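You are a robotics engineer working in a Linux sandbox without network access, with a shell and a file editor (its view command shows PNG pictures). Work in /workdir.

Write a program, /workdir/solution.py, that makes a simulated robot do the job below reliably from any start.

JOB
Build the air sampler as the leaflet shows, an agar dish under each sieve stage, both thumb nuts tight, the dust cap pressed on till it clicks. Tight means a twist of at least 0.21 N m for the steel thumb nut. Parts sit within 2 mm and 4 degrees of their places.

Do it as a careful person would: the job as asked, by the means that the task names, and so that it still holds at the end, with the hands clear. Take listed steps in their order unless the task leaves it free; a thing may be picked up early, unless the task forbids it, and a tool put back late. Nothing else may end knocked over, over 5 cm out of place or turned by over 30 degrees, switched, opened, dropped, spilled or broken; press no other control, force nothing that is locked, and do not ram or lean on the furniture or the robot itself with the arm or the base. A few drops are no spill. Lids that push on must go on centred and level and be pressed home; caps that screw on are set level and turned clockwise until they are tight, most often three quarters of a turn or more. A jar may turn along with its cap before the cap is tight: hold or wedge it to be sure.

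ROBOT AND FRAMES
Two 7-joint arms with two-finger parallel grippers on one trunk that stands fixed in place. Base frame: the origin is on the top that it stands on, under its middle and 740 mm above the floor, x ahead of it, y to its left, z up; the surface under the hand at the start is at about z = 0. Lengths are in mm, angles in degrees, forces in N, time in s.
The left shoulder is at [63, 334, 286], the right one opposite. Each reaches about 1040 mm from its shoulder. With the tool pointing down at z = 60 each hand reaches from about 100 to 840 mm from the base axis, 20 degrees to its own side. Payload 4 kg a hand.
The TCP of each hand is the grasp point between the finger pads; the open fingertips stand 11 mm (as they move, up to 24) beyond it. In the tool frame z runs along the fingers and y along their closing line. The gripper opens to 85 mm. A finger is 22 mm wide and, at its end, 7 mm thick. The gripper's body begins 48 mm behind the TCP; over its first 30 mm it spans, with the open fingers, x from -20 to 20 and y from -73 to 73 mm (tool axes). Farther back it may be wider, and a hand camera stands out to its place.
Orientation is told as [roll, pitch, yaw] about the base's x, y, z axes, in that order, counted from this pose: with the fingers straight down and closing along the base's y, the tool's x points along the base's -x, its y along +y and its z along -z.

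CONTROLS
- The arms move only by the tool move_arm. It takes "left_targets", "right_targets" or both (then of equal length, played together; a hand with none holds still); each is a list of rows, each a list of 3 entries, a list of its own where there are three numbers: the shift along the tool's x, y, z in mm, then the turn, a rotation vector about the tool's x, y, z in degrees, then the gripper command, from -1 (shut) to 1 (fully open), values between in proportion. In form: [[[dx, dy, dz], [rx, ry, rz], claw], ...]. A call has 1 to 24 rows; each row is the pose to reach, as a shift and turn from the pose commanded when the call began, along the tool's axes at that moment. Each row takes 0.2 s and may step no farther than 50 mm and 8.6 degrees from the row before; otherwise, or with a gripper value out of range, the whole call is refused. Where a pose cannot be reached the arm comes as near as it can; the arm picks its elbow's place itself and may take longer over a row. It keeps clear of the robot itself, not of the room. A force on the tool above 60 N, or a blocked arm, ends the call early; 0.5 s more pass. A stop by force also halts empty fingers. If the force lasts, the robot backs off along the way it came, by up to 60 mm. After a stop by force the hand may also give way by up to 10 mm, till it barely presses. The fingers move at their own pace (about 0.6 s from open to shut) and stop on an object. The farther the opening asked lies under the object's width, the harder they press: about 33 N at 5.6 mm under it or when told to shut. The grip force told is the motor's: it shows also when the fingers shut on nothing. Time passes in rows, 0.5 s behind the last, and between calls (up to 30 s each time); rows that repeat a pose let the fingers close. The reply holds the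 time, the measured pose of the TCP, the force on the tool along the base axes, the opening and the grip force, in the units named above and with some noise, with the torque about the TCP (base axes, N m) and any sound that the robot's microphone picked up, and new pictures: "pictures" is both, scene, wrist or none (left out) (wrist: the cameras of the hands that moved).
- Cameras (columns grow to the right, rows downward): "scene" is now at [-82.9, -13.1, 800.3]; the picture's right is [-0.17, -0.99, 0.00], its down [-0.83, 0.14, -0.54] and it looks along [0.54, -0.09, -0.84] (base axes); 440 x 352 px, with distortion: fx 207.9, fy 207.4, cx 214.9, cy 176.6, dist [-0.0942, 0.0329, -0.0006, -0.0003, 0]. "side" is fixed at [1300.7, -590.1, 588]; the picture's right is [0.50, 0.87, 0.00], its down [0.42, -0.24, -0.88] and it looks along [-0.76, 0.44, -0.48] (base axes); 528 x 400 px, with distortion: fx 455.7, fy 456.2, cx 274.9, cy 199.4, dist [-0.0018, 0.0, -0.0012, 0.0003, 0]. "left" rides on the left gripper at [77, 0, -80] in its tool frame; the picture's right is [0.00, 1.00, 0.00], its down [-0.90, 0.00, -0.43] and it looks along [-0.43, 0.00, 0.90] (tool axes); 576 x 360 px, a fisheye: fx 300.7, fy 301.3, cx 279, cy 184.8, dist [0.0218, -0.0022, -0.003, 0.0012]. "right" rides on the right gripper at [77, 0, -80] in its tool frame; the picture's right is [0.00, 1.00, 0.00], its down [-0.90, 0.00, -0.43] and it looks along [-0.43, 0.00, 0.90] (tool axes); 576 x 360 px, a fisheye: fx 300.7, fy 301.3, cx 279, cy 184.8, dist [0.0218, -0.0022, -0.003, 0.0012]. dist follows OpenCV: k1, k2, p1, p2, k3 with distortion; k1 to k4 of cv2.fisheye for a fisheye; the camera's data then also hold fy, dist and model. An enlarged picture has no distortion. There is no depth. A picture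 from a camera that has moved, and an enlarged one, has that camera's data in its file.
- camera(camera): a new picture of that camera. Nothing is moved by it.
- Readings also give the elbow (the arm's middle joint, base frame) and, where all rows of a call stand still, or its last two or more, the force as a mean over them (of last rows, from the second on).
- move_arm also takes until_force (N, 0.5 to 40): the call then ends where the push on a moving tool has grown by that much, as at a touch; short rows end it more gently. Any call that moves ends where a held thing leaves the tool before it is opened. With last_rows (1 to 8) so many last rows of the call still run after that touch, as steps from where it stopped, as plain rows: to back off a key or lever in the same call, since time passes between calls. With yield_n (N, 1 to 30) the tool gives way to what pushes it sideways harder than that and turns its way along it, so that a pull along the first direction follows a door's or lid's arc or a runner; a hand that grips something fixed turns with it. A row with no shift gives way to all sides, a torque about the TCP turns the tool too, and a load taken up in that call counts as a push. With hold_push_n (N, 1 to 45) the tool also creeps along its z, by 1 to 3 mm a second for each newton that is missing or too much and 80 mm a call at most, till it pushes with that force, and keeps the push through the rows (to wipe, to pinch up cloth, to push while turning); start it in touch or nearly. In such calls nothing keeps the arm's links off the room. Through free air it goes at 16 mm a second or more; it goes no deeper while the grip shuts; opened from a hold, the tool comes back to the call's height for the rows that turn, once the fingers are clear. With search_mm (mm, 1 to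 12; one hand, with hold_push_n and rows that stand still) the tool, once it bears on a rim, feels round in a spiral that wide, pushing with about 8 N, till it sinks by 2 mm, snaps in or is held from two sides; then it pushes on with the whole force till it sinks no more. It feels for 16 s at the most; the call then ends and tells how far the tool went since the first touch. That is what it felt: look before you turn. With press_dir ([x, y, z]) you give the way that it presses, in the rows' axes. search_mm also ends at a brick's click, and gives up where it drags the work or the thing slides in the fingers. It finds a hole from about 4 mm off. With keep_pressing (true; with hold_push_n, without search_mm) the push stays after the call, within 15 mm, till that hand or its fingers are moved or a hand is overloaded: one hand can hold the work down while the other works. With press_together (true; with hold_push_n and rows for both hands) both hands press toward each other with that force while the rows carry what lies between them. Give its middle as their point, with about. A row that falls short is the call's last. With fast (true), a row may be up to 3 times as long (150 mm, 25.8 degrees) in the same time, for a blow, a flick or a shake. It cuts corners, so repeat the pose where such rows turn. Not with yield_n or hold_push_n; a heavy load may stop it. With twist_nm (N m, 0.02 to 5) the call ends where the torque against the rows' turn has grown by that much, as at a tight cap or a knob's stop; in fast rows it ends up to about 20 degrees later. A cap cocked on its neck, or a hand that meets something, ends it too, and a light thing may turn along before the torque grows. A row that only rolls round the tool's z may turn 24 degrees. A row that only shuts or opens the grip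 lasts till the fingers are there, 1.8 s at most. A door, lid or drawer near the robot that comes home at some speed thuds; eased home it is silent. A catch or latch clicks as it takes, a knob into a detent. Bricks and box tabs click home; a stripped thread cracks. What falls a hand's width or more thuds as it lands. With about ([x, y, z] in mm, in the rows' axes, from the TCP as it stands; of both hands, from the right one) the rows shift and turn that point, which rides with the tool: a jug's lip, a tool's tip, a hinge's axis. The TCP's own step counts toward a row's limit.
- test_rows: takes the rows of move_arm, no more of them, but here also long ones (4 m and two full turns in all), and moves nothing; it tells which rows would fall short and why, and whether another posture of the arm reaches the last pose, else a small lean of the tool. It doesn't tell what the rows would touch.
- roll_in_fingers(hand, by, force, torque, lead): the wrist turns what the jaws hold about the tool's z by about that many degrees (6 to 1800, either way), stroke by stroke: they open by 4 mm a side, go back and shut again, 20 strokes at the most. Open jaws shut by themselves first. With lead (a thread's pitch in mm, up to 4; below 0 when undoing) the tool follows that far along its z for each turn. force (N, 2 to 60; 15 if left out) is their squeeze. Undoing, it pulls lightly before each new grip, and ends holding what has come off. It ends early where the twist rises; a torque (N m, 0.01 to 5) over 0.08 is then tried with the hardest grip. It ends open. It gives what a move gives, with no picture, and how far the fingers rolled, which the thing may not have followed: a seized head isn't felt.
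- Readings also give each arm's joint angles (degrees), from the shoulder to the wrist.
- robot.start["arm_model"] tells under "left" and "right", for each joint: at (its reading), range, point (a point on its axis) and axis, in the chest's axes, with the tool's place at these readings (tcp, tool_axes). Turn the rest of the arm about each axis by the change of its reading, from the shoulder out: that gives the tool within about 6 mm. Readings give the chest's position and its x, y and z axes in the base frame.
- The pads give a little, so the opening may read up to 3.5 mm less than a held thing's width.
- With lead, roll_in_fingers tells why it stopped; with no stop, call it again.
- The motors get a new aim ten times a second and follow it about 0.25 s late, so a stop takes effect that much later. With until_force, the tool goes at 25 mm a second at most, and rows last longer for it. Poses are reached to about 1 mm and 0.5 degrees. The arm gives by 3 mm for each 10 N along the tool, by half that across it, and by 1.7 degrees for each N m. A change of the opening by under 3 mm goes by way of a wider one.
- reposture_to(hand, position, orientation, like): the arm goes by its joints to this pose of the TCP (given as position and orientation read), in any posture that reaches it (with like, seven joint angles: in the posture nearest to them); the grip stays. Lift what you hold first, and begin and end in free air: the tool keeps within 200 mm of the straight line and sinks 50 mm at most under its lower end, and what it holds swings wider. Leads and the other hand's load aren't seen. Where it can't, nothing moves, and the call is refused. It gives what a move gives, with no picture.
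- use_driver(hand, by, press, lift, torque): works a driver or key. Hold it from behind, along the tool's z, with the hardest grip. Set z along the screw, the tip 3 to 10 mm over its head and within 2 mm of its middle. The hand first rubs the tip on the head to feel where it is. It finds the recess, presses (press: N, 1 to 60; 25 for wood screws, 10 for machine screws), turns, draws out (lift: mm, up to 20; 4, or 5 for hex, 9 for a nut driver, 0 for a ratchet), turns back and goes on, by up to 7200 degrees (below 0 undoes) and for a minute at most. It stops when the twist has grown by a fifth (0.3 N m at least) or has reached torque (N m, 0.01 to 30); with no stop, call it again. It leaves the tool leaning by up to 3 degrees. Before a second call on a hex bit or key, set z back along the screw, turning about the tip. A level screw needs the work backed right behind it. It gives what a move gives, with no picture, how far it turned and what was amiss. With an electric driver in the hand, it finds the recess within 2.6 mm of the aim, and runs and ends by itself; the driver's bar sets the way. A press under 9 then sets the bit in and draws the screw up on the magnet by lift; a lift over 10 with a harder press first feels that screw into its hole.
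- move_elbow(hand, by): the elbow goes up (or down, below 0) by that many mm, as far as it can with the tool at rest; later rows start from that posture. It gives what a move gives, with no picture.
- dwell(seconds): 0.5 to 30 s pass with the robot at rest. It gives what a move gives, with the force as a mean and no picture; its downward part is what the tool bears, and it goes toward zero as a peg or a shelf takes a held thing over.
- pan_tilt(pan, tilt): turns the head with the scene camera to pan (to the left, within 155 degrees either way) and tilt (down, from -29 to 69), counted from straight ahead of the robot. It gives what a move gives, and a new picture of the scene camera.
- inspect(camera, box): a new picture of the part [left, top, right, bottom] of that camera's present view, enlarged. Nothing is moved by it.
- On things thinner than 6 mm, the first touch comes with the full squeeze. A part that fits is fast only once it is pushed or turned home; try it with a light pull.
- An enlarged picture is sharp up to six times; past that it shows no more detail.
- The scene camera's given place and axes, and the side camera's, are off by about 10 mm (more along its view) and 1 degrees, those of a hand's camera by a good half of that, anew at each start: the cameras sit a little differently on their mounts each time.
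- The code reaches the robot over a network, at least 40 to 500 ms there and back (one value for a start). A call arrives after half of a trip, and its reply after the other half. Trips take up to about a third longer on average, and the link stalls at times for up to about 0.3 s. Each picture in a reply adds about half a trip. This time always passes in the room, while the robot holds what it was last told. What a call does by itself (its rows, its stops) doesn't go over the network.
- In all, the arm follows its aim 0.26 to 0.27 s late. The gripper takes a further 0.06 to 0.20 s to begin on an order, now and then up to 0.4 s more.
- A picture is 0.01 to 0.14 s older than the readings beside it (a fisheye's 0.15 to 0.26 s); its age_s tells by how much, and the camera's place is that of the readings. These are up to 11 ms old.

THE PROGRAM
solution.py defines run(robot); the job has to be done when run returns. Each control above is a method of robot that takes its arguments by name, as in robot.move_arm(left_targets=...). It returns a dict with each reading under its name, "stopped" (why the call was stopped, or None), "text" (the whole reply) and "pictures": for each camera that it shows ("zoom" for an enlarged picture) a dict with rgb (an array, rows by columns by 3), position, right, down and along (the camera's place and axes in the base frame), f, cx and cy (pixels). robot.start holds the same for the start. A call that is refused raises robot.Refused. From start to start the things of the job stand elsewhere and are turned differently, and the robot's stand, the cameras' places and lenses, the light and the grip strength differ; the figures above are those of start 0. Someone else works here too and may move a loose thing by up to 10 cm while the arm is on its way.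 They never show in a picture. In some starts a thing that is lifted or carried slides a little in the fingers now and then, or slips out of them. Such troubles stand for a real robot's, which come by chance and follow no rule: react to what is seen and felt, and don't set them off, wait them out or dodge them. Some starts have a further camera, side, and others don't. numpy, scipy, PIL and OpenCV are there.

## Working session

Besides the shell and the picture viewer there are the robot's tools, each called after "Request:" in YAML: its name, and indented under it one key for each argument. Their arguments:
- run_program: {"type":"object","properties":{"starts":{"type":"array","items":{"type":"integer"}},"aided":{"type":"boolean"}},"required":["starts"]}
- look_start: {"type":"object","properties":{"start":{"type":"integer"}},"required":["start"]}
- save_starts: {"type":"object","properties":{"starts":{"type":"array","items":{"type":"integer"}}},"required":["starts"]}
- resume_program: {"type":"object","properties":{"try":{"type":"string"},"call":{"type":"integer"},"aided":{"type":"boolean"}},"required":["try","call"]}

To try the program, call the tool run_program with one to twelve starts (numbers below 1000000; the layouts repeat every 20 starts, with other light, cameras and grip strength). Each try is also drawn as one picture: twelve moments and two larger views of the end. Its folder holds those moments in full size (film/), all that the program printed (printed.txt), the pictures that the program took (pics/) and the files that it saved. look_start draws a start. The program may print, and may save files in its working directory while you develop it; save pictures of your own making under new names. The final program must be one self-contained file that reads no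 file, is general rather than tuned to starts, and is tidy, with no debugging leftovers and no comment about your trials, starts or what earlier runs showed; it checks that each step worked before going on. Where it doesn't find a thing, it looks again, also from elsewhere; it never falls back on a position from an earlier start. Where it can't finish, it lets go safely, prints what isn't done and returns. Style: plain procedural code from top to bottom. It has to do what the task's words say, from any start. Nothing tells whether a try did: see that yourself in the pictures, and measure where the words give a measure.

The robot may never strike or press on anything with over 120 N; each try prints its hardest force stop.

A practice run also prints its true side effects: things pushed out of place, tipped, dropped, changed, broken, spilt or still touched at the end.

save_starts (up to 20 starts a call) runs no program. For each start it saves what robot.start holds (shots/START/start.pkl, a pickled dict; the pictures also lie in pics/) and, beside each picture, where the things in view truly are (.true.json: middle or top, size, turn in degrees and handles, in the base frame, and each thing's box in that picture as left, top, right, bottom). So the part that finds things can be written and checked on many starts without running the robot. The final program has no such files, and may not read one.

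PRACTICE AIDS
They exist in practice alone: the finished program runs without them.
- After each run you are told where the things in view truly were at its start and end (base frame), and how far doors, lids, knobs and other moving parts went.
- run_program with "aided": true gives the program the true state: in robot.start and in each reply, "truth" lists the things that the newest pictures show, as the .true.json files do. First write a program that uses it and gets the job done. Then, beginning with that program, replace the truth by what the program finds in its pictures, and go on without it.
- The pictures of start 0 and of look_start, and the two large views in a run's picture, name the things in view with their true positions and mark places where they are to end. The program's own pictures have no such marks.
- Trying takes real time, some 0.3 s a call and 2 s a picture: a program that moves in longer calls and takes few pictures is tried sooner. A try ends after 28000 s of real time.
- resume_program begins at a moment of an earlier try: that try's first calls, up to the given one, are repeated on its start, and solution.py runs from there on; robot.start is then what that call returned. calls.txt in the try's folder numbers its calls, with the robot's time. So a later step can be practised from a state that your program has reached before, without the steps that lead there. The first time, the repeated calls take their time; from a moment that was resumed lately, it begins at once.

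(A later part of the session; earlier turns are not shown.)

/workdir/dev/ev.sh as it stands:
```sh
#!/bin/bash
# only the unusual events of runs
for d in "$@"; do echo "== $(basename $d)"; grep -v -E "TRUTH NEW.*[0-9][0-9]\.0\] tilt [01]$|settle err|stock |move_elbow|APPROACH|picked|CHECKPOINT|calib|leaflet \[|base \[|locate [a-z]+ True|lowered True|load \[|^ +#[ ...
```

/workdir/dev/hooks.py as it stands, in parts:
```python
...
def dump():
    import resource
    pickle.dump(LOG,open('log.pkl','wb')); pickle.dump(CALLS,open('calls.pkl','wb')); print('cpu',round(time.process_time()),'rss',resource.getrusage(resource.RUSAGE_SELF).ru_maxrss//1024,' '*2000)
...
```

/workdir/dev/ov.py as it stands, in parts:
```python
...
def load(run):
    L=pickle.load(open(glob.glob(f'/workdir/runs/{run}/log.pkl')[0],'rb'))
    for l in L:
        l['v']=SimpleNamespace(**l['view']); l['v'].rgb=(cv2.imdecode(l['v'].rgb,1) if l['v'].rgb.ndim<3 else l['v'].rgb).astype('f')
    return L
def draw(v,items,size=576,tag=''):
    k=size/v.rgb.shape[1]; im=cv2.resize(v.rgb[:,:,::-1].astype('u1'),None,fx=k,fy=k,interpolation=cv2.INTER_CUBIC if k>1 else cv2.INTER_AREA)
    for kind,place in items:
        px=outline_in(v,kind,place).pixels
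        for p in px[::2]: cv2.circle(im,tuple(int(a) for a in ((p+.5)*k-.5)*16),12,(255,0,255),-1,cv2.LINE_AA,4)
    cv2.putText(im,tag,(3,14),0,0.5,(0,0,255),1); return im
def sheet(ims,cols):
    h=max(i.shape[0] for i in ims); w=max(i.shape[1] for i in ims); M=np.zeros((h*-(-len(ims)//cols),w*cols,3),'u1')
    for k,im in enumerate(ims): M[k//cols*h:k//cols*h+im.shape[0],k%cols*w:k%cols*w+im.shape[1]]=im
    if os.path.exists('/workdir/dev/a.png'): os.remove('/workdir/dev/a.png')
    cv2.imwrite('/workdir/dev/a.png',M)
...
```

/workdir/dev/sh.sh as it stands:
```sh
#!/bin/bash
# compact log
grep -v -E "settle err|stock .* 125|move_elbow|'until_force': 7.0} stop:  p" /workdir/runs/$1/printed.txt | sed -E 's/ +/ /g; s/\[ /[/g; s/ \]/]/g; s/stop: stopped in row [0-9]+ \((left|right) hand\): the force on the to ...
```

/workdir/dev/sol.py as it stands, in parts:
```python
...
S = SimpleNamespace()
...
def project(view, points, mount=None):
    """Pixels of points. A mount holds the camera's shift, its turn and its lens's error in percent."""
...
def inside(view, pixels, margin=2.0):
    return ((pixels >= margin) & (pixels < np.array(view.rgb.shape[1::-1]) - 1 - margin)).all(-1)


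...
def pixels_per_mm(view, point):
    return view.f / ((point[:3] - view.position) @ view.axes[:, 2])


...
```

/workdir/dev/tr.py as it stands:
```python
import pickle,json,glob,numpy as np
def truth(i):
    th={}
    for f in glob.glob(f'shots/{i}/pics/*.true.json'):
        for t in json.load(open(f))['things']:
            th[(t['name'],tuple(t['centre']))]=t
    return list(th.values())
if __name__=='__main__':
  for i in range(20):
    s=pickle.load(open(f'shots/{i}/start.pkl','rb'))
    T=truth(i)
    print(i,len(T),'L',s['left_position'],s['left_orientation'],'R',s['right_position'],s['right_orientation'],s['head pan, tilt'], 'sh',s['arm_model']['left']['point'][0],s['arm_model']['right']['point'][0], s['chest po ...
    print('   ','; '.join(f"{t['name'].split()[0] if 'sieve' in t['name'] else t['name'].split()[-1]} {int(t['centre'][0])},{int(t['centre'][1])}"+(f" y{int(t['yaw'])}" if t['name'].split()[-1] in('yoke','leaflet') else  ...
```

```bash
cd /workdir/dev; N=30 ./ev.sh ../runs/028_start53 ../runs/028_start73 ../runs/028_start63 ../runs/028_start78; cat tmp/cp.py ov.py
```

```text
== 028_start53
 #107 TRUTH NEW blue sieve stage [223.0, -367.0, 13.0] tilt 180
 #107 t348.0 move_arm {} stop: stopped in row 8 (left hand): the held thing left the tool; the commanded p p [302.1, -331.1, 240.5] F [-0.2, -0.9, -0.1] T [0.06, -0.04, -
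the blue has slipped out of the fingers
#111 t356 FALLEN blue guess [320. -344. 159.] found None true- None
#115 t375 FALLEN blue guess [320. -344. 159.] found None true- None
#121 t397 locate blue False [226.28 -369.81 0. 0.] sup 0.21 true- [-3.28 2.81 0. 0.]
the blue is not where it was
#127 t407 locate blue False [225.78 -370.81 0. 0.] sup 0.22 true- [-2.78 3.81 0. 0.]
the blue is not where it was
#133 t418 locate blue False [225.78 -370.81 0. 0.] sup 0.23 true- [-2.78 3.81 0. 0.]
the blue is not where it was
#139 t429 locate blue False [225.78 -371.31 0. 0.] sup 0.21 true- [-2.78 4.31 0. 0.]
the blue is not where it was
#145 t439 locate blue False [225.28 -371.31 0. 0.] sup 0.23 true- [-2.28 4.31 0. 0.]
the blue is not where it was
#151 t450 locate blue False [225.78 -370.81 0. 0.] sup 0.23 true- [-2.78 3.81 0. 0.]
the blue is not where it was
#157 t460 locate blue False [225.78 -370.81 0. 0.] sup 0.25 true- [-2.78 3.81 0. 0.]
the blue is not where it was
Not done: fit the blue, fit the dish, fit the green, fit the dish, fit the yellow, fit the dish, fit the orange, fit the dish, fit the red, fit the cone, fit the yoke, fi
#161 t473 END
cpu 149 rss 600 
== 028_start73
#208 t573 locate yellow False [225.03 24.85 0. 0.] sup 0.0 true- [72.97 -32.85 0. 0.]
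      2 the yellow is not where it was
 #428 TRUTH NEW steel thumb nut [305.0, -21.0, 8.0] tilt 180
 #428 t1119.0 move_arm {} stop: stopped in row 7 (left hand): the held thing left the tool; the commanded p p [274.9, -74.8, 222.2] F [-0.1, -0.3, 1.0] T [-0.01, 0.05, 0.
the nut has slipped out of the fingers
#432 t1130 FALLEN nut guess [274. -74. 85.] found [303.74 -23.66 -1.42 0. -8.85 5.87] true- [1.26 2.66 1.92 0.]
#435 t1142 locate nut False [303.74 -23.66 -1.42 0.] sup 0.32 true- [1.26 2.66 1.92 0.]
the nut is not where it was
#439 t1151 FALLEN nut guess [304. -24. -1.] found None true- None
#462 t1210 locate nut False [305.74 -23.16 0. 0.] sup 0.26 true- [-0.74 2.16 0.5 0.]
the nut is not where it was
#466 t1217 locate nut False [305.74 -22.66 0. 0.] sup 0.28 true- [-0.74 1.66 0.5 0.]
the nut is not where it was
#470 t1225 locate nut False [305.74 -22.66 0. 0.] sup 0.26 true- [-0.74 1.66 0.5 0.]
the nut is not where it was
#474 t1233 locate nut False [305.74 -22.66 0. 0.] sup 0.29 true- [-0.74 1.66 0.5 0.]
the nut is not where it was
#478 t1241 locate nut False [305.74 -23.16 0. 0.] sup 0.28 true- [-0.74 2.16 0.5 0.]
the nut is not where it was
#482 t1249 locate nut False [305.74 -23.16 0. 0.] sup 0.29 true- [-0.74 2.16 0.5 0.]
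the nut is not where it was
#486 t1256 locate nut False [305.74 -23.16 0. 0.] sup 0.27 true- [-0.74 2.16 0.5 0.]
the nut is not where it was
#490 t1264 locate nut False [305.74 -22.66 0. 0.] sup 0.27 true- [-0.74 1.66 0.5 0.]
the nut is not where it was
Not done: fit the nut, tighten nut 1, tighten nut 2, tighten nut 1, fit the cap, press the cap till it clicks
#492 t1271 END
cpu 283 rss 422 
== 028_start63
 #89 TRUTH NEW agar dish [765.0, -158.0, 7.0] tilt 0
the fingers closed to 0 mm on the dish
 #123 t351.8 move_arm {} stop: stopped in row 20 (right hand): the held thing left the tool; the commanded p [471.6, -352.1, 57.4] F [-0.5, 0.5, -0.2] T [0.0, 0.0, 0.01] 
the green has slipped out of the fingers
#131 t369 FALLEN green guess [377. -346. 30.] found [300.72 -340.63 -0. 0. 0.01 0.55] true- [0.28 -0.37 0. 0.]
 #141 t397.5 move_arm {} stop: stopped in row 13 (right hand): the held thing left the tool; the commanded p [440.9, -354.4, 56.6] F [-0.3, -0.3, -0.1] T [-0.03, -0.01, -
the green has slipped out of the fingers
#152 t420 FALLEN green guess [404. -355. 30.] found [399.04 -353.01 0.38 0. 0.12 0.22] true- [-0.04 -0.99 -0.38 0.]
 #258 t682.2 move_arm {} stop: stopped in row 7 (right hand): the held thing left the tool; the commanded p [578.1, -330.5, 198.4] F [0.7, 1.5, -0.5] T [-0.15, -0.01, 0.0
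the orange has slipped out of the fingers
#266 t699 FALLEN orange guess [582. -334. 86.] found [585.36 -343.72 -0.19 0. 0.08 0.58] true- [-0.36 -0.28 0.19 0.]
 #371 t971.1 move_arm {'hold_push_n': np.float64(9.0), 'search_mm': 4.0} stop: stopped in row 4 (right hand): it sank and bears again, or is held from two p [449.0, -185.
 #441 t1153.7 move_arm {'twist_nm': 0.1} stop: p [515.3, -185.9, 203.2] F [3.4, -1.2, 0.1] T [0.03, 0.02, 0.03] w 27.4 
 #445 t1167.5 move_arm {'twist_nm': 0.1} stop: p [514.7, -184.7, 203.8] F [-0.6, -0.8, -0.2] T [0.0, 0.01, -0.03] w 27.3 
 #449 t1181.4 move_arm {'twist_nm': 0.1} stop: p [515.5, -185.5, 203.1] F [0.4, -2.7, 0.1] T [0.05, -0.03, 0.0] w 27.2 
 #453 t1195.1 move_arm {'twist_nm': 0.1} stop: p [515.1, -184.8, 203.6] F [-0.2, -2.8, -0.1] T [0.02, -0.01, 0.05] w 27.2 
 #457 t1208.5 move_arm {'twist_nm': 0.1} stop: p [515.2, -185.5, 204.0] F [2.2, -2.6, 0.3] T [0.05, 0.02, -0.01] w 27.3 
 #461 t1222.2 move_arm {'twist_nm': 0.1} stop: p [515.9, -186.4, 203.4] F [2.6, -2.3, 0.5] T [0.02, 0.08, 0.01] w 27.1 
 #465 t1236.1 move_arm {'twist_nm': 0.1} stop: p [515.0, -185.1, 203.8] F [-0.3, -2.7, 0.3] T [0.01, -0.02, 0.02] w 27.4 
 #469 t1249.7 move_arm {'twist_nm': 0.1} stop: p [515.1, -185.2, 203.4] F [-1.5, -1.6, 0.1] T [-0.02, -0.02, 0.04] w 27.5 
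 #473 t1263.5 move_arm {'twist_nm': 0.1} stop: p [515.5, -185.8, 203.1] F [2.5, -2.2, 0.1] T [0.09, -0.01, 0.02] w 27.0 
 #477 t1277.4 move_arm {'twist_nm': 0.1} stop: p [515.3, -185.7, 203.3] F [1.1, -2.1, 0.5] T [0.04, -0.12, 0.04] w 27.0 
 #481 t1291.2 move_arm {'twist_nm': 0.1} stop: p [515.2, -185.5, 203.3] F [-0.1, -2.2, 0.6] T [0.05, -0.07, 0.0] w 27.3 
 #485 t1305.1 move_arm {'twist_nm': 0.1} stop: p [515.0, -185.0, 203.2] F [-0.5, -2.9, 0.9] T [0.06, -0.06, 0.01] w 27.1 
 #489 t1318.8 move_arm {'twist_nm': 0.1} stop: p [514.9, -184.9, 203.5] F [-0.3, -3.5, -0.6] T [0.03, -0.06, 0.02] w 27.2 
 #493 t1329.2 move_arm {'twist_nm': 0.1} stop: stopped in row 4 (right hand): the torque grew by the amount asked; the com p [515.4, -184.0, 203.6] F [-0.1, 0.6, -0.4] T 
#510 t1351 TIGHTEN 0.57 turned 42.0 grip 41.6 el 32.0
#511 t1351 nutyaw 161.0
 #524 t1387.6 move_arm {'twist_nm': 0.1} stop: p [385.4, -185.5, 203.4] F [1.0, -2.2, -0.3] T [-0.02, -0.02, 0.06] w 27.3 
 #528 t1401.9 move_arm {'twist_nm': 0.1} stop: p [385.7, -185.5, 203.5] F [2.8, -2.1, 0.0] T [0.03, 0.12, 0.03] w 26.9 
== 028_start78
#327 t835 locate yoke False [183.6 -49.16 165.5 -89.8] sup 0.38 true- [0.4 0.16 6.5 -0.2]
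the yoke is not in its place
#331 t844 FALLEN yoke guess [184. -49. 166.] found None true- None
#335 t885 FALLEN yoke guess [184. -49. 166.] found None true- None
      7 no yoke is to be seen
Not done: fit the yoke, fit the nut, fit the nut, tighten nut 1, tighten nut 2, tighten nut 1, fit the cap, press the cap till it clicks
#1188 t4214 END
cpu 1784 rss 564 
import sys; sys.path.insert(0,'/workdir/dev')
from ov import *
def cp(run,n):
    d,k=pickle.load(open(f'/workdir/runs/{run}/cp_{n}.pkl','rb')); vars(S).update(d)
import sys,os,pickle,time,glob; os.chdir('/workdir'); sys.path[:0]=['/workdir/dev']
from sol import *
import sol
np.set_printoptions(suppress=True,linewidth=200,precision=2)
S.mount={c:np.zeros(7) for c in('left','right','scene')}
def load(run):
    L=pickle.load(open(glob.glob(f'/workdir/runs/{run}/log.pkl')[0],'rb'))
    for l in L:
        l['v']=SimpleNamespace(**l['view']); l['v'].rgb=(cv2.imdecode(l['v'].rgb,1) if l['v'].rgb.ndim<3 else l['v'].rgb).astype('f')
    return L
def draw(v,items,size=576,tag=''):
    k=size/v.rgb.shape[1]; im=cv2.resize(v.rgb[:,:,::-1].astype('u1'),None,fx=k,fy=k,interpolation=cv2.INTER_CUBIC if k>1 else cv2.INTER_AREA)
    for kind,place in items:
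        px=outline_in(v,kind,place).pixels
        for p in px[::2]: cv2.circle(im,tuple(int(a) for a in ((p+.5)*k-.5)*16),12,(255,0,255),-1,cv2.LINE_AA,4)
    cv2.putText(im,tag,(3,14),0,0.5,(0,0,255),1); return im
def sheet(ims,cols):
    h=max(i.shape[0] for i in ims); w=max(i.shape[1] for i in ims); M=np.zeros((h*-(-len(ims)//cols),w*cols,3),'u1')
    for k,im in enumerate(ims): M[k//cols*h:k//cols*h+im.shape[0],k%cols*w:k%cols*w+im.shape[1]]=im
    if os.path.exists('/workdir/dev/a.png'): os.remove('/workdir/dev/a.png')
    cv2.imwrite('/workdir/dev/a.png',M)
def old_views(run='004_start0'):
    V={}
    for l in pickle.load(open(f'/workdir/runs/{run}/log.pkl','rb')):
        k=l.get('pic')
        if k is None: continue
        u,_,w=np.linalg.svd(np.array([k['right'],k['down'],k['along']]).T)
        V[l['tag']]=SimpleNamespace(camera='right',rgb=np.asarray(k['rgb']).astype('f'),f=k['f'],position=np.array(k['position']),axes=u@w,middle=np.array([k['cx'],k['cy']]),tool=l['pose'],opening=85.)
    return V
if os.path.exists('/workdir/dev/a.png'): os.remove('/workdir/dev/a.png')
from tr import truth
def centre_on(v,z):
    d=v.axes@np.r_[(np.array(v.rgb.shape[1::-1])/2-v.middle)/v.f,1]; return v.position+d*(z-v.position[2])/d[2]
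```

```bash
cd /workdir/dev; ./sh.sh 028_start63 220 | sed -n '/#5[6-9][0-9] /,$p' | grep -v "twist_nm" | head -70; echo; ./sh.sh 028_start78 250 | grep -A22 "APPROACH yoke" | head -40
```

```text
#581 t1573 TIGHTEN 0.4 turned 18.0 grip 41.8 el 39.0
#582 t1573 nutyaw 69.0
 #587 t1587.4 {'uf': 3.0} STOP [384.5, -185.5, 214.7] F [-0.1, -0.9, 0.6] T [-0.02, 0.02, 0.01] w 0.0 
#588 t1589 top nut [384.69 -185.22 175.46] clicked False
#597 t1606 TIGHTEN 0.59 turned 12.0 grip 42.0 el 53.0
#598 t1606 nutyaw 161.0
 #603 t1619.3 {'uf': 3.0} STOP [514.9, -186.9, 214.7] F [-0.1, 0.5, 1.0] T [-0.01, 0.0, 0.02] w 0.0 
#604 t1621 top nut [514.46 -185.76 175.46] clicked False
#605 t1625 APPROACH cap right [661. -56. 27. 20. 0.] open 40 skew 0 merit 40.7
#608 t1632 locate cap True [660.36 -54.5 0. 0.] sup 0.68 true- [-0.36 -0.5 0. 0.]
#612 t1640 picked [-0.81 0. 26.9] w 23.9 f 41.7
 #613 TRUTH NEW white dust cap [610.0, -88.0, 8.0] tilt 180
 #613 t1642.5 {} stop: stopped in row 7 (right hand): the held thing left the tool; the commanded p [660.4, -51.1, 276.1] F [-0.4, -0.5, 1.2] T [-0.01, -0.02, 0.01] w 0.0 
the cap has slipped out of the fingers
#613 t1642 CHECKPOINT RECOVER
#621 t1660 FALLEN cap guess [660. -55. 142.] found None true- None
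#626 t1677 FALLEN cap guess [660. -55. 142.] found None true- None
#628 t1684 stock right [660. -55.] 150 14 missing ['cap']
#630 t1692 stock right [660. -55.] 290 15 missing ['cap']
#632 t1701 stock right [360. -90.] 290 15 missing ['cap']
#634 t1709 stock right [360. -400.] 290 15 missing ['cap']
#636 t1719 stock right [680. -90.] 290 15 missing ['cap']
#638 t1727 stock right [680. -400.] 290 15 missing ['cap']
#641 t1739 stock right [40. -90.] 290 15 missing ['cap']
#644 t1751 stock right [40. -400.] 290 15 missing ['cap']
#647 t1763 stock right [980. -90.] 290 15 missing ['cap']
#649 t1771 stock right [980. -400.] 290 15 missing ['cap']
#651 t1780 stock right [520. -240.] 290 15 missing ['cap']
#654 t1789 stock right [200. -240.] 290 15 missing ['cap']
#656 t1798 stock right [520. 70.] 290 15 missing ['cap']
#658 t1806 stock right [200. 70.] 290 15 missing ['cap']
#660 t1815 stock right [820. -240.] 290 15 missing ['cap']
#662 t1823 stock right [820. 70.] 290 15 missing ['cap']
#667 t1849 stock right [-120. -240.] 290 15 missing ['cap']
#673 t1878 stock right [-120. 70.] 290 15 missing ['cap']
no clear way for the right hand
no clear way for the right hand
no clear way for the right hand
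no cap is to be seen
#673 t1878 CHECKPOINT RECOVER
#683 t1954 UNFLIP right [199. -31. 420. 65. 0.] [58.1, 2.4, -7.4, 83.4, 0.6, 94.1, -0.5]
#686 t1960 stock right [40. -90.] 290 15 missing ['cap']
#690 t1979 stock right [40. -400.] 290 15 missing ['cap']
#693 t1994 stock right [980. -90.] 290 15 missing ['cap']
#695 t2003 stock right [980. -400.] 290 15 missing ['cap']
#697 t2011 stock right [520. -240.] 290 15 missing ['cap']
#700 t2022 stock right [200. -240.] 290 15 missing ['cap']
#702 t2030 stock right [520. 70.] 290 15 missing ['cap']
#704 t2038 stock right [200. 70.] 290 15 missing ['cap']
#706 t2048 stock right [820. -240.] 290 15 missing ['cap']
#708 t2056 stock right [820. 70.] 290 15 missing ['cap']
#712 t2076 stock right [-120. -240.] 290 15 missing ['cap']
#716 t2095 stock right [-120. 70.] 290 15 missing ['cap']
#718 t2103 stock right [440. -170.] 290 15 missing ['cap']
#720 t2112 stock right [440. -480.] 290 15 missing ['cap']
#722 t2120 stock right [760. -170.] 290 15 missing ['cap']
#725 t2132 stock right [120. -170.] 290 15 missing ['cap']
#727 t2142 stock right [760. -480.] 290 15 missing ['cap']
#730 t2154 stock right [120. -480.] 290 15 missing ['cap']
#733 t2165 stock right [1060. -170.] 290 15 missing ['cap']
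#735 t2173 stock right [1060. -480.] 290 15 missing ['cap']
the left camera does not see the base from enough sides
the left camera does not see the base from enough sides
the left camera does not see the base from enough sides
no cap is to be seen
#859 t2419 CHECKPOINT RECOVER
the left hand fell short of its goal
#866 t2437 stock right [520. -240.] 290 15 missing ['cap']
#869 t2447 stock right [200. -240.] 290 15 missing ['cap']
#871 t2456 stock right [520. 70.] 290 15 missing ['cap']

#292 t750 APPROACH yoke right [126. 135. 25. 115. 0.] open 50 skew 0 merit 39.0
#295 t754 locate yoke True [125.66 135.62 0. 114.5] sup 0.62 true- [0.34 -0.62 0. -0.5]
#301 t769 picked [-1.45 0. 24.8] w 34.0 f 20.5
 #303 t776.2 {'uf': 3.0} STOP [376.0, 2.8, 24.7] F [-1.0, -0.9, 1.0] T [0.09, -0.07, 0.02] w 34.0 
#309 t794 APPROACH yoke left [375. 2. 25. 227. 0.] open 50 skew 0 merit 35.8
#312 t799 locate yoke True [374.46 1.7 0. 46.63] sup 0.68 true- [0.54 0.3 0. 0.37]
#316 t806 picked [0.36 0. 25.2] w 33.9 f 20.7
#318 t811 load [0.36 0.64 25.2] up [0.1 -0.1] sup 0.63 true- [-0.07 0.6 -0.5 0.2]
 #324 t831.7 {'uf': np.float64(8.24)} STOP [184.2, -48.8, 197.1] F [1.0, 0.1, 1.2] T [0.08, 0.0, 0.0] w 33.9 
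#324 t832 lowered True off [-1.26 0.76 6.4] seat [184.86 -49.92 165.5]
#327 t835 locate yoke False [183.6 -49.16 165.5 -89.8] sup 0.38 true- [0.4 0.16 6.5 -0.2]
the yoke is not in its place
#327 t835 CHECKPOINT RECOVER
#331 t844 FALLEN yoke guess [184. -49. 166.] found None true- None
#335 t885 FALLEN yoke guess [184. -49. 166.] found None true- None
#337 t918 stock left [184. -49.] 150 14 missing ['yoke']
#339 t926 stock left [184. -49.] 290 14 missing ['yoke']
#341 t935 stock left [40. 90.] 290 14 missing ['yoke']
#343 t943 stock left [360. 90.] 290 14 missing ['yoke']
#347 t960 stock left [40. 400.] 290 14 missing ['yoke']
#350 t971 stock left [360. 400.] 290 14 missing ['yoke']
#352 t980 stock left [680. 90.] 290 14 missing ['yoke']
#354 t987 stock left [680. 400.] 290 14 missing ['yoke']
#356 t995 stock left [980. 90.] 290 14 missing ['yoke']
#358 t1003 stock left [980. 400.] 290 14 missing ['yoke']
#362 t1018 stock right [40. -90.] 290 14 missing ['yoke']
#364 t1026 stock right [360. -90.] 290 14 missing ['yoke']
```

```bash
cd /workdir/dev; cat > tmp/u1.py <<'E'
from cp import *
ims=[]
for run,ns in (('028_start53',(119,121,127)),('028_start73',(430,432,435,462)),('028_start63',(617,621,624,626,628))):
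    L=load(run); print(run,[(l['n'],l['why']) for l in L if ns[0]-12<l['n']<ns[-1]+3])
    for l in L:
        if l['n'] in ns: ims.append(draw(l['v'],[],420,f"{run} {l['n']} {l['why']}"))
sheet(ims,4)
E
python3 tmp/u1.py
```

```text
028_start53 [(109, 'find_stray'), (111, 'find_stray'), (113, 'find_stray'), (115, 'find_stray'), (117, 'take_stock'), (119, 'take_stock'), (121, 'close_up'), (125, 'take_stock'), (127, 'close_up')]
028_start73 [(419, 'close_up'), (421, 'take_stock'), (423, 'close_up'), (430, 'find_stray'), (432, 'find_stray'), (435, 'close_up'), (437, 'find_stray'), (439, 'find_stray'), (441, 'take_stock'), (443, 'take_stock'), (445, 'close_up'), (451, 'close_up'), (460, 'take_stock'), (462, 'close_up'), (464, 'take_stock')]
028_start63 [(606, 'take_stock'), (608, 'close_up'), (619, 'find_stray'), (621, 'find_stray'), (624, 'find_stray'), (626, 'find_stray'), (628, 'take_stock'), (630, 'take_stock')]
```

View /workdir/dev/a.png

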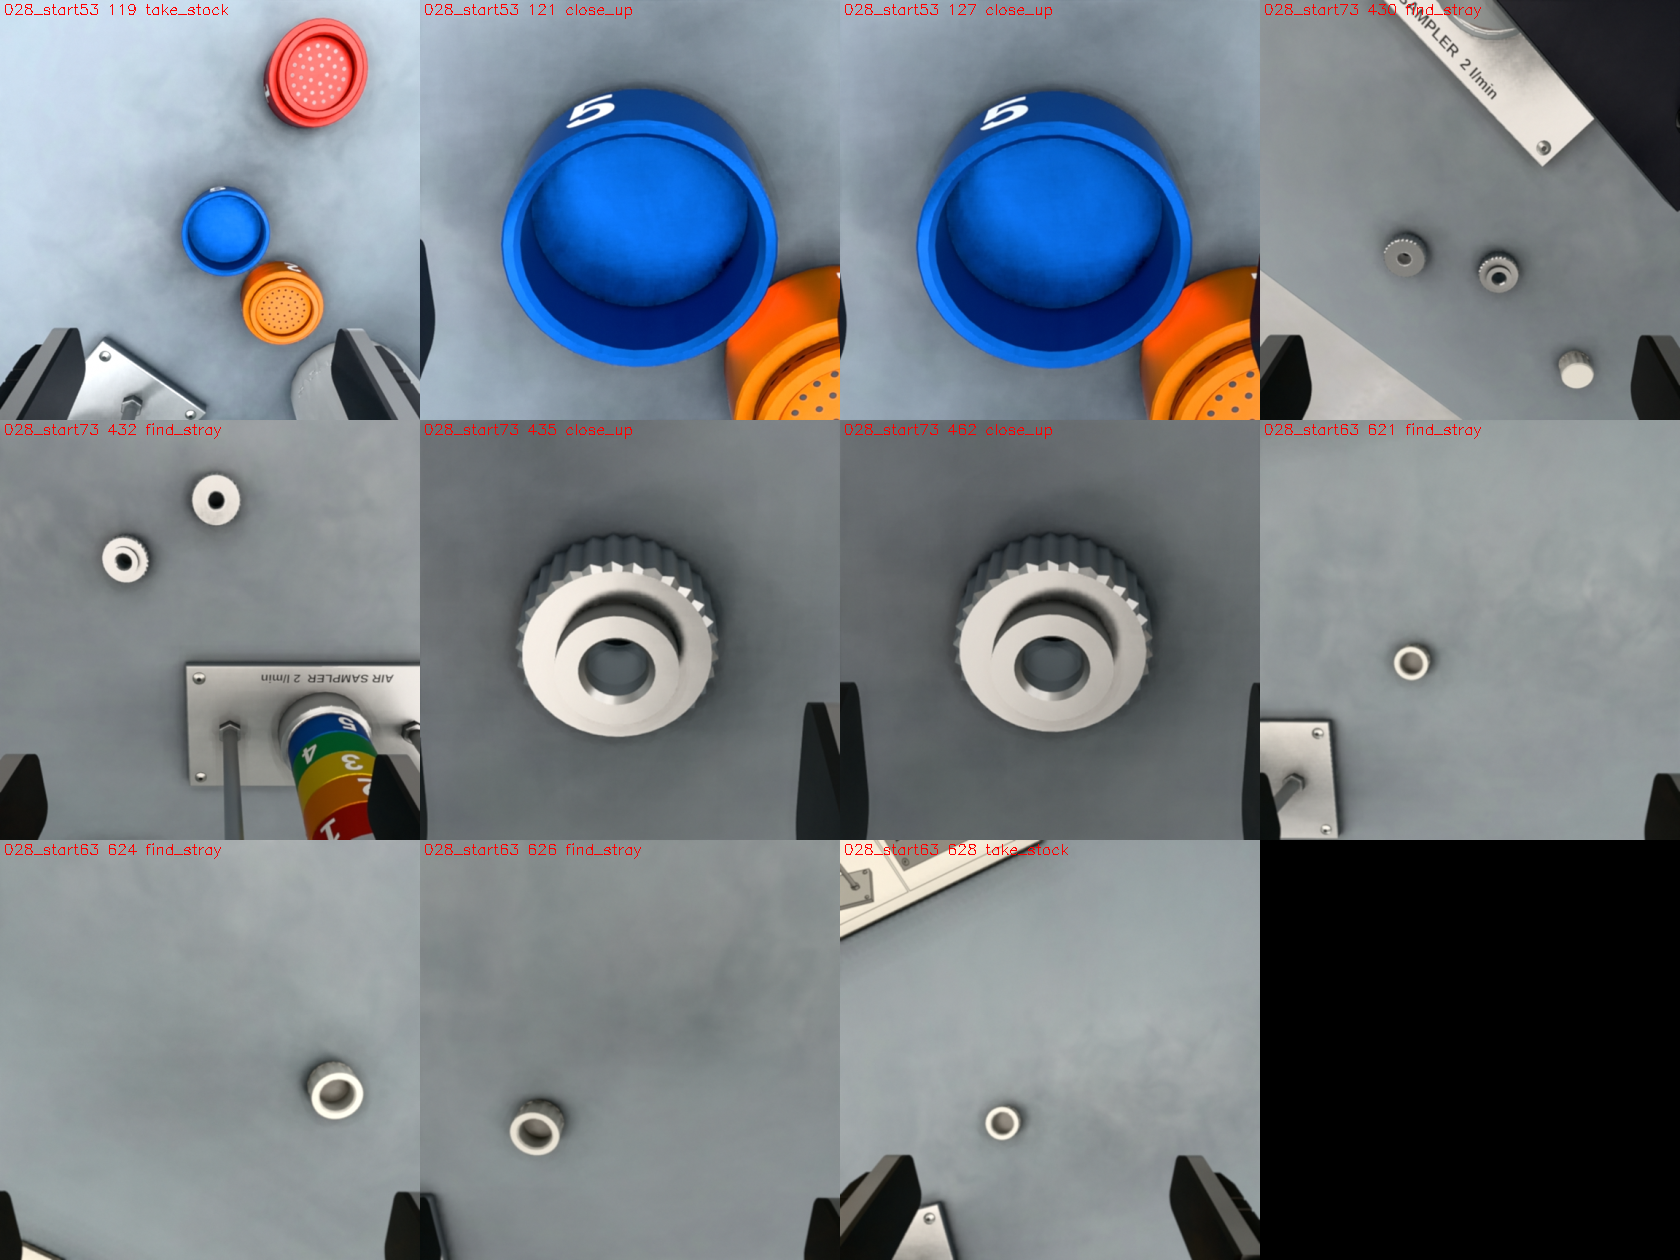

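```bash
cd /workdir/runs; for d in 0*; do [ -f $d/printed.txt ] || continue; grep -n -E "slipped out|slid down" $d/printed.txt | while IFS=: read n rest; do pre=$(sed -n "$((n-3)),$((n-1))p" $d/printed.txt); e=$(echo "$pre" | grep -c EMULATED); t=$(sed -n "$((n-3)),$((n+6))p" $d/printed.txt | grep -E "TRUTH NEW" | head -1 | sed -E 's/.*TRUTH NEW//'); f=$(sed -n "$n,$((n+8))p" $d/printed.txt | grep FALLEN | head -1 | sed -E 's/.*guess//; s/ +/ /g' | cut -c1-80); echo "$d emu$e $(echo $rest | cut -c1-22) |$t |$f"; done; done; ls 028_start53 028_start53/film; ls 028_start53/pics | wc -l
```

```text
014_start15 emu0 raise Lost(f"the {held | |
014_start15 emu0 <run_path>.Lost: the n | |
015_start22 emu0 the cone has slipped o | inlet cone [689.0, -262.0, 28.0] tilt 0 |
015_start22 emu0 the nut has slipped ou | steel thumb nut [752.0, -265.0, 8.0] tilt 0 |
015_start23 emu0 the blue has slipped o | blue sieve stage [285.0, -340.0, 13.0] tilt 0 |
015_start23 emu0 the yellow has slipped | |
015_start38 emu0 the dish has slipped o | |
017_start22 emu0 the nut has slipped ou | |
017_start25 emu1 the dish has slipped o | agar dish [378.0, -91.0, 7.0] tilt 180 |
017_start25 emu1 the blue has slipped o | blue sieve stage [433.0, -105.0, 13.0] tilt 180 |
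017_start25 emu1 the dish has slipped o | agar dish [335.0, -186.0, 42.0] tilt 180 |
017_start27 emu1 the dish has slipped o | agar dish [266.0, 125.0, 7.0] tilt 0 |
017_start27 emu1 the dish has slipped o | agar dish [100.0, -40.0, 18.0] tilt 91 |
017_start27 emu1 the blue has slipped o | |
017_start27 emu1 the blue has slipped o | blue sieve stage [303.0, 104.0, 13.0] tilt 0 |
017_start27 emu1 the green has slipped  | green sieve stage [354.0, -172.0, 13.0] tilt 0 |
017_start27 emu1 the green has slipped  | green sieve stage [294.0, -71.0, 13.0] tilt 0 |
017_start27 emu1 the dish has slipped o | agar dish [264.0, 242.0, 7.0] tilt 0 |
017_start27 emu1 the yellow has slipped | yellow sieve stage [293.0, 48.0, 13.0] tilt 0 |
017_start27 emu1 the dish has slipped o | agar dish [263.0, 26.0, 7.0] tilt 0 |
017_start27 emu1 the orange has slipped | |
017_start27 emu1 the orange has slipped | orange sieve stage [323.0, -75.0, 13.0] tilt 0 |
017_start27 emu1 the dish has slipped o | |
017_start27 emu1 the red has slipped ou | red sieve stage [177.0, 51.0, 129.0] tilt 12 |
017_start27 emu1 the red has slipped ou | red sieve stage [289.0, -29.0, 13.0] tilt 0 |
017_start27 emu1 the cone has slipped o | inlet cone [313.0, 9.0, 28.0] tilt 0 |
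017_start27 emu1 the cone has slipped o | inlet cone [269.0, 56.0, 18.0] tilt 114 |
017_start29 emu1 the blue has slipped o | |
017_start29 emu1 the blue has slipped o | blue sieve stage [558.0, -184.0, 45.0] tilt 10 |
017_start29 emu1 the dish has slipped o | agar dish [575.0, -71.0, 7.0] tilt 0 |
017_start29 emu1 the dish has slipped o | orange sieve stage [628.0, -34.0, 13.0] tilt 0 |
017_start29 emu1 the green has slipped  | green sieve stage [405.0, -183.0, 13.0] tilt 0 |
017_start29 emu1 the dish has slipped o | |
017_start29 emu0 the dish has slipped o | agar dish [449.0, -69.0, 18.0] tilt 90 |
017_start29 emu1 the yellow has slipped | |
017_start29 emu1 the dish has slipped o | agar dish [558.0, -310.0, 7.0] tilt 0 |
017_start29 emu1 the dish has slipped o | agar dish [575.0, -281.0, 7.0] tilt 0 |
017_start29 emu1 the dish has slipped o | |
017_start29 emu1 the dish has slipped o | agar dish [416.0, -75.0, 7.0] tilt 0 |
017_start29 emu1 the red has slipped ou | agar dish [389.0, 114.0, 7.0] tilt 180 |
017_start29 emu1 the cone has slipped o | inlet cone [361.0, -278.0, 28.0] tilt 0 |
017_start29 emu1 the cone has slipped o | |
017_start29 emu0 the cone has slipped o | inlet cone [311.0, -7.0, 28.0] tilt 0 |
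017_start30 emu1 the dish has slipped o | agar dish [542.0, -45.0, 7.0] tilt 180 |
017_start30 emu1 the blue has slipped o | blue sieve stage [418.0, -106.0, 13.0] tilt 0 |
017_start30 emu1 the dish has slipped o | |
017_start30 emu1 the dish has slipped o | agar dish [518.0, -299.0, 7.0] tilt 0 |
017_start30 emu1 the dish has slipped o | |
017_start30 emu1 the dish has slipped o | agar dish [378.0, -228.0, 15.0] tilt 180 |
017_start30 emu1 the green has slipped  | |
017_start30 emu1 the green has slipped  | agar dish [534.0, -16.0, 7.0] tilt 180 |
017_start30 emu1 the dish has slipped o | agar dish [469.0, -253.0, 10.0] tilt 14 |
017_start30 emu1 the yellow has slipped | yellow sieve stage [452.0, -188.0, 66.0] tilt 6 |
017_start30 emu1 the yellow has slipped | yellow sieve stage [465.0, -84.0, 13.0] tilt 180 |
017_start30 emu1 the dish has slipped o | |
017_start30 emu1 the dish has slipped o | agar dish [414.0, -98.0, 7.0] tilt 0 |
017_start30 emu1 the dish has slipped o | agar dish [451.0, -183.0, 71.0] tilt 180 |
017_start32 emu1 the dish has slipped o | agar dish [551.0, -183.0, 40.0] tilt 11 |
017_start32 emu1 the dish has slipped o | agar dish [640.0, -378.0, 7.0] tilt 180 |
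017_start32 emu1 the blue has slipped o | blue sieve stage [481.0, -149.0, 21.0] tilt 180 |
017_start32 emu1 the dish has slipped o | agar dish [511.0, -331.0, 7.0] tilt 180 |
017_start32 emu1 the green has slipped  | green sieve stage [828.0, -151.0, 27.0] tilt 90 |
017_start32 emu1 the dish has slipped o | agar dish [283.0, -16.0, 7.0] tilt 0 |
017_start32 emu1 the dish has slipped o | agar dish [443.0, -79.0, 7.0] tilt 0 |
017_start32 emu1 the yellow has slipped | yellow sieve stage [337.0, 13.0, 13.0] tilt 0 |
017_start32 emu1 the yellow has slipped | yellow sieve stage [539.0, -68.0, 13.0] tilt 0 |
017_start32 emu1 the dish has slipped o | |
017_start32 emu1 the orange has slipped | orange sieve stage [552.0, -37.0, 13.0] tilt 0 |
017_start32 emu1 the orange has slipped | orange sieve stage [564.0, -92.0, 21.0] tilt 18 |
017_start32 emu1 the dish has slipped o | agar dish [510.0, -4.0, 7.0] tilt 180 |
017_start32 emu1 the red has slipped ou | agar dish [504.0, -340.0, 7.0] tilt 180 |
017_start32 emu1 the cone has slipped o | inlet cone [608.0, -277.0, 28.0] tilt 0 |
017_start32 emu1 the yoke has slipped o | blue sieve stage [477.0, -147.0, 21.0] tilt 180 |
017_start32 emu1 the nut has slipped ou | |
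017_start32 emu1 the nut has slipped ou | blue sieve stage [460.0, -137.0, 18.0] tilt 165 |
017_start33 emu1 the dish has slipped o | agar dish [264.0, -178.0, 7.0] tilt 0 |
017_start33 emu1 the dish has slipped o | |
017_start33 emu1 the dish has slipped o | agar dish [156.0, -190.0, 26.0] tilt 90 |
017_start33 emu1 the blue has slipped o | blue sieve stage [305.0, -224.0, 13.0] tilt 180 |
017_start33 emu1 the dish has slipped o | agar dish [203.0, 63.0, 7.0] tilt 180 |
017_start33 emu1 the dish has slipped o | |
017_start33 emu1 the dish has slipped o | |
017_start33 emu1 the yellow has slipped | yellow sieve stage [257.0, 13.0, 13.0] tilt 0 |
017_start33 emu1 the yellow has slipped | |
017_start33 emu1 the orange has slipped | |
017_start33 emu0 the orange has slipped | orange sieve stage [305.0, -53.0, 17.0] tilt 167 |
017_start33 emu1 the red has slipped ou | |
017_start33 emu1 the red has slipped ou | red sieve stage [189.0, -157.0, 66.0] tilt 11 |
017_start33 emu0 the red has slipped ou | red sieve stage [256.0, 148.0, 13.0] tilt 0 |
017_start34 emu1 the dish has slipped o | agar dish [557.0, -188.0, 48.0] tilt 90 |
018_start37 emu0 the green has slipped  | green sieve stage [387.0, -27.0, 13.0] tilt 0 |
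018_start41 emu0 the dish has slipped o | agar dish [340.0, 70.0, 7.0] tilt 0 | [308. 61. 120.] found [340.76 69.4 -0.09 0. 0.33 -0.19] true- [-0.76 0.6 0.59 0
018_start41 emu0 the dish has slipped o | agar dish [254.0, 34.0, 7.0] tilt 0 | [204. 46. 171.] found [254.42 33.31 -0.14 0. 0.08 0.76] true- [-0.42 0.69 0.64 
018_start41 emu0 the dish has slipped o | agar dish [351.0, -11.0, 7.0] tilt 0 | [325. -0. 63.] found [352.76 -11.64 -1.44 0. 0.79 -2.43] true- [-1.76 0.64 1.94
018_start42 emu0 the orange has slipped | orange sieve stage [342.0, -28.0, 13.0] tilt 0 |
018_start43 emu0 the blue has slipped o | blue sieve stage [422.0, -337.0, 13.0] tilt 0 |
018_start46 emu0 the orange has slipped | orange sieve stage [335.0, -371.0, 13.0] tilt 0 |
018_start47 emu0 the yoke has slipped o | | [ 59. 151. 96.] found [ 58.83 151.67 -1.17 37.8 0.79 0.58] true- [0.17 0.33 1.1
018_start48 emu0 the yellow has slipped | |
025_start22 emu0 the nut has slipped ou | steel thumb nut [302.0, -214.0, 31.0] tilt 169 | [ 345. -154. 196.] found None true- None
025_start43 emu0 the yoke has slipped o | black yoke [791.0, -363.0, 5.0] tilt 0 | [ 750. -349. 83.] found [ 791.87 -362.46 -0.55 9.11 1.7 0.31] true- [-0.87 -0.5
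028_start53 emu0 the blue has slipped o | blue sieve stage [223.0, -367.0, 13.0] tilt 180 | [ 320. -344. 159.] found None true- None
028_start63 emu0 the green has slipped  | green sieve stage [301.0, -341.0, 13.0] tilt 0 | [ 377. -346. 30.] found [ 300.72 -340.63 -0. 0. 0.01 0.55] true- [ 0.28 -0.37 0
028_start63 emu0 the green has slipped  | green sieve stage [399.0, -354.0, 13.0] tilt 0 | [ 404. -355. 30.] found [ 399.04 -353.01 0.38 0. 0.12 0.22] true- [-0.04 -0.99 
028_start63 emu0 the orange has slipped | orange sieve stage [585.0, -344.0, 13.0] tilt 0 | [ 582. -334. 86.] found [ 585.36 -343.72 -0.19 0. 0.08 0.58] true- [-0.36 -0.28
028_start63 emu0 the cap has slipped ou | white dust cap [610.0, -88.0, 8.0] tilt 180 | [660. -55. 142.] found None true- None
028_start67 emu0 the dish has slipped o | agar dish [304.0, 31.0, 7.0] tilt 0 | [383. -65. 47.] found None true- None
028_start67 emu0 the red has slipped ou | red sieve stage [286.0, -90.0, 13.0] tilt 0 | [304. -54. 29.] found [284.88 -90.06 -0.82 0. 0.29 0.96] true- [1.12 0.06 0.82 
028_start73 emu0 the nut has slipped ou | steel thumb nut [305.0, -21.0, 8.0] tilt 180 | [274. -74. 85.] found [303.74 -23.66 -1.42 0. -8.85 5.87] true- [1.26 2.66 1.92
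028_start77 emu0 the dish has slipped o | agar dish [632.0, -66.0, 7.0] tilt 0 | [605. -72. 119.] found [632.49 -65.8 0.04 0. -0.61 -0.15] true- [-0.49 -0.2 0.4
028_start77 emu0 the red has slipped ou | | [ 269. -176. 5.] found [ 267.36 -173.6 -0.28 0. -0.22 0.38] true- [-0.36 -0.4 0
028_start77 emu0 the nut has slipped ou | | [ 500. -325. 55.] found [ 504.22 -323.98 -0.38 0. 1.73 1.08] true- [-0.22 -0.02
028_start53:
calls.pkl
calls.txt
cp_107.pkl
cp_121.pkl
cp_127.pkl
cp_133.pkl
cp_139.pkl
cp_145.pkl
cp_151.pkl
cp_157.pkl
cp_78.pkl
cp_98.pkl
film
film.png
log.pkl
pics
printed.txt
solution.py

028_start53/film:
00_0s.png
01_18s.png
02_51s.png
03_68s.png
04_98s.png
05_122s.png
06_162s.png
07_206s.png
08_265s.png
09_317s.png
10_407s.png
11_473s.png
118
```

```bash
cd /workdir/dev; cat > tmp/u2.py <<'E'
from cp import *
# collect views that show toppled things
import glob
C=[]
for d in sorted(glob.glob('/workdir/runs/017_*')+['/workdir/runs/'+r for r in('025_start22','028_start53','028_start63','028_start73')]):
    run=os.path.basename(d)
    try: L=load(run)
    except Exception as e: print(run,e); continue
    for l in L:
        S.mount[l['v'].camera]=l['mount']
        for t in l['truth'] or []:
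            if t.get('tilt',0)>60 and 'leaf' not in t['name']:
                c=np.array(t['centre']); px=project(l['v'],c)
                if inside(l['v'],px,25) and (c-l['v'].position)@l['v'].axes[:,2]>0 and pixels_per_mm(l['v'],c)>1.3:
                    C.append((run,l['n'],t['name'],t['tilt'],c,t.get('yaw'),round(pixels_per_mm(l['v'],c),1),l))
print(len(C))
pickle.dump([(a,b,c,d,e,f,g,{k:v for k,v in l.items() if k!='v'}) for a,b,c,d,e,f,g,l in C],open('/workdir/dev/tmp/top.pkl','wb'))
from collections import Counter
print(Counter((c[2].split()[-1],c[3]) for c in C))
best={}
for c in C:
    key=(c[0],c[2],c[3],tuple((c[4]/10).round()))
    if key not in best or c[6]>best[key][6]: best[key]=c
ims=[]
for c in sorted(best.values(),key=lambda c:(c[2].split()[-1],c[3],-c[6])):
    v=c[7]['v']; S.mount[v.camera]=c[7]['mount']; px=project(v,c[4]); r=int(45*c[6])
    im=cv2.getRectSubPix(v.rgb,(2*r,2*r),tuple(px))[:,:,::-1].astype('u1'); im=cv2.resize(im,(200,200),interpolation=cv2.INTER_CUBIC)
    cv2.putText(im,f"{c[0][-2:]} #{c[1]} t{c[3]} s{c[6]}",(2,12),0,0.45,(0,0,255),1); ims.append(im)
sheet(ims[:48],8)
E
python3 tmp/u2.py
```

```text
356
Counter({('dish', 180): 119, ('stage', 180): 107, ('dish', 90): 70, ('nut', 180): 26, ('nut', 169): 17, ('stage', 167): 5, ('cap', 180): 5, ('cone', 114): 3, ('cone', 113): 2, ('stage', 165): 2})
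```

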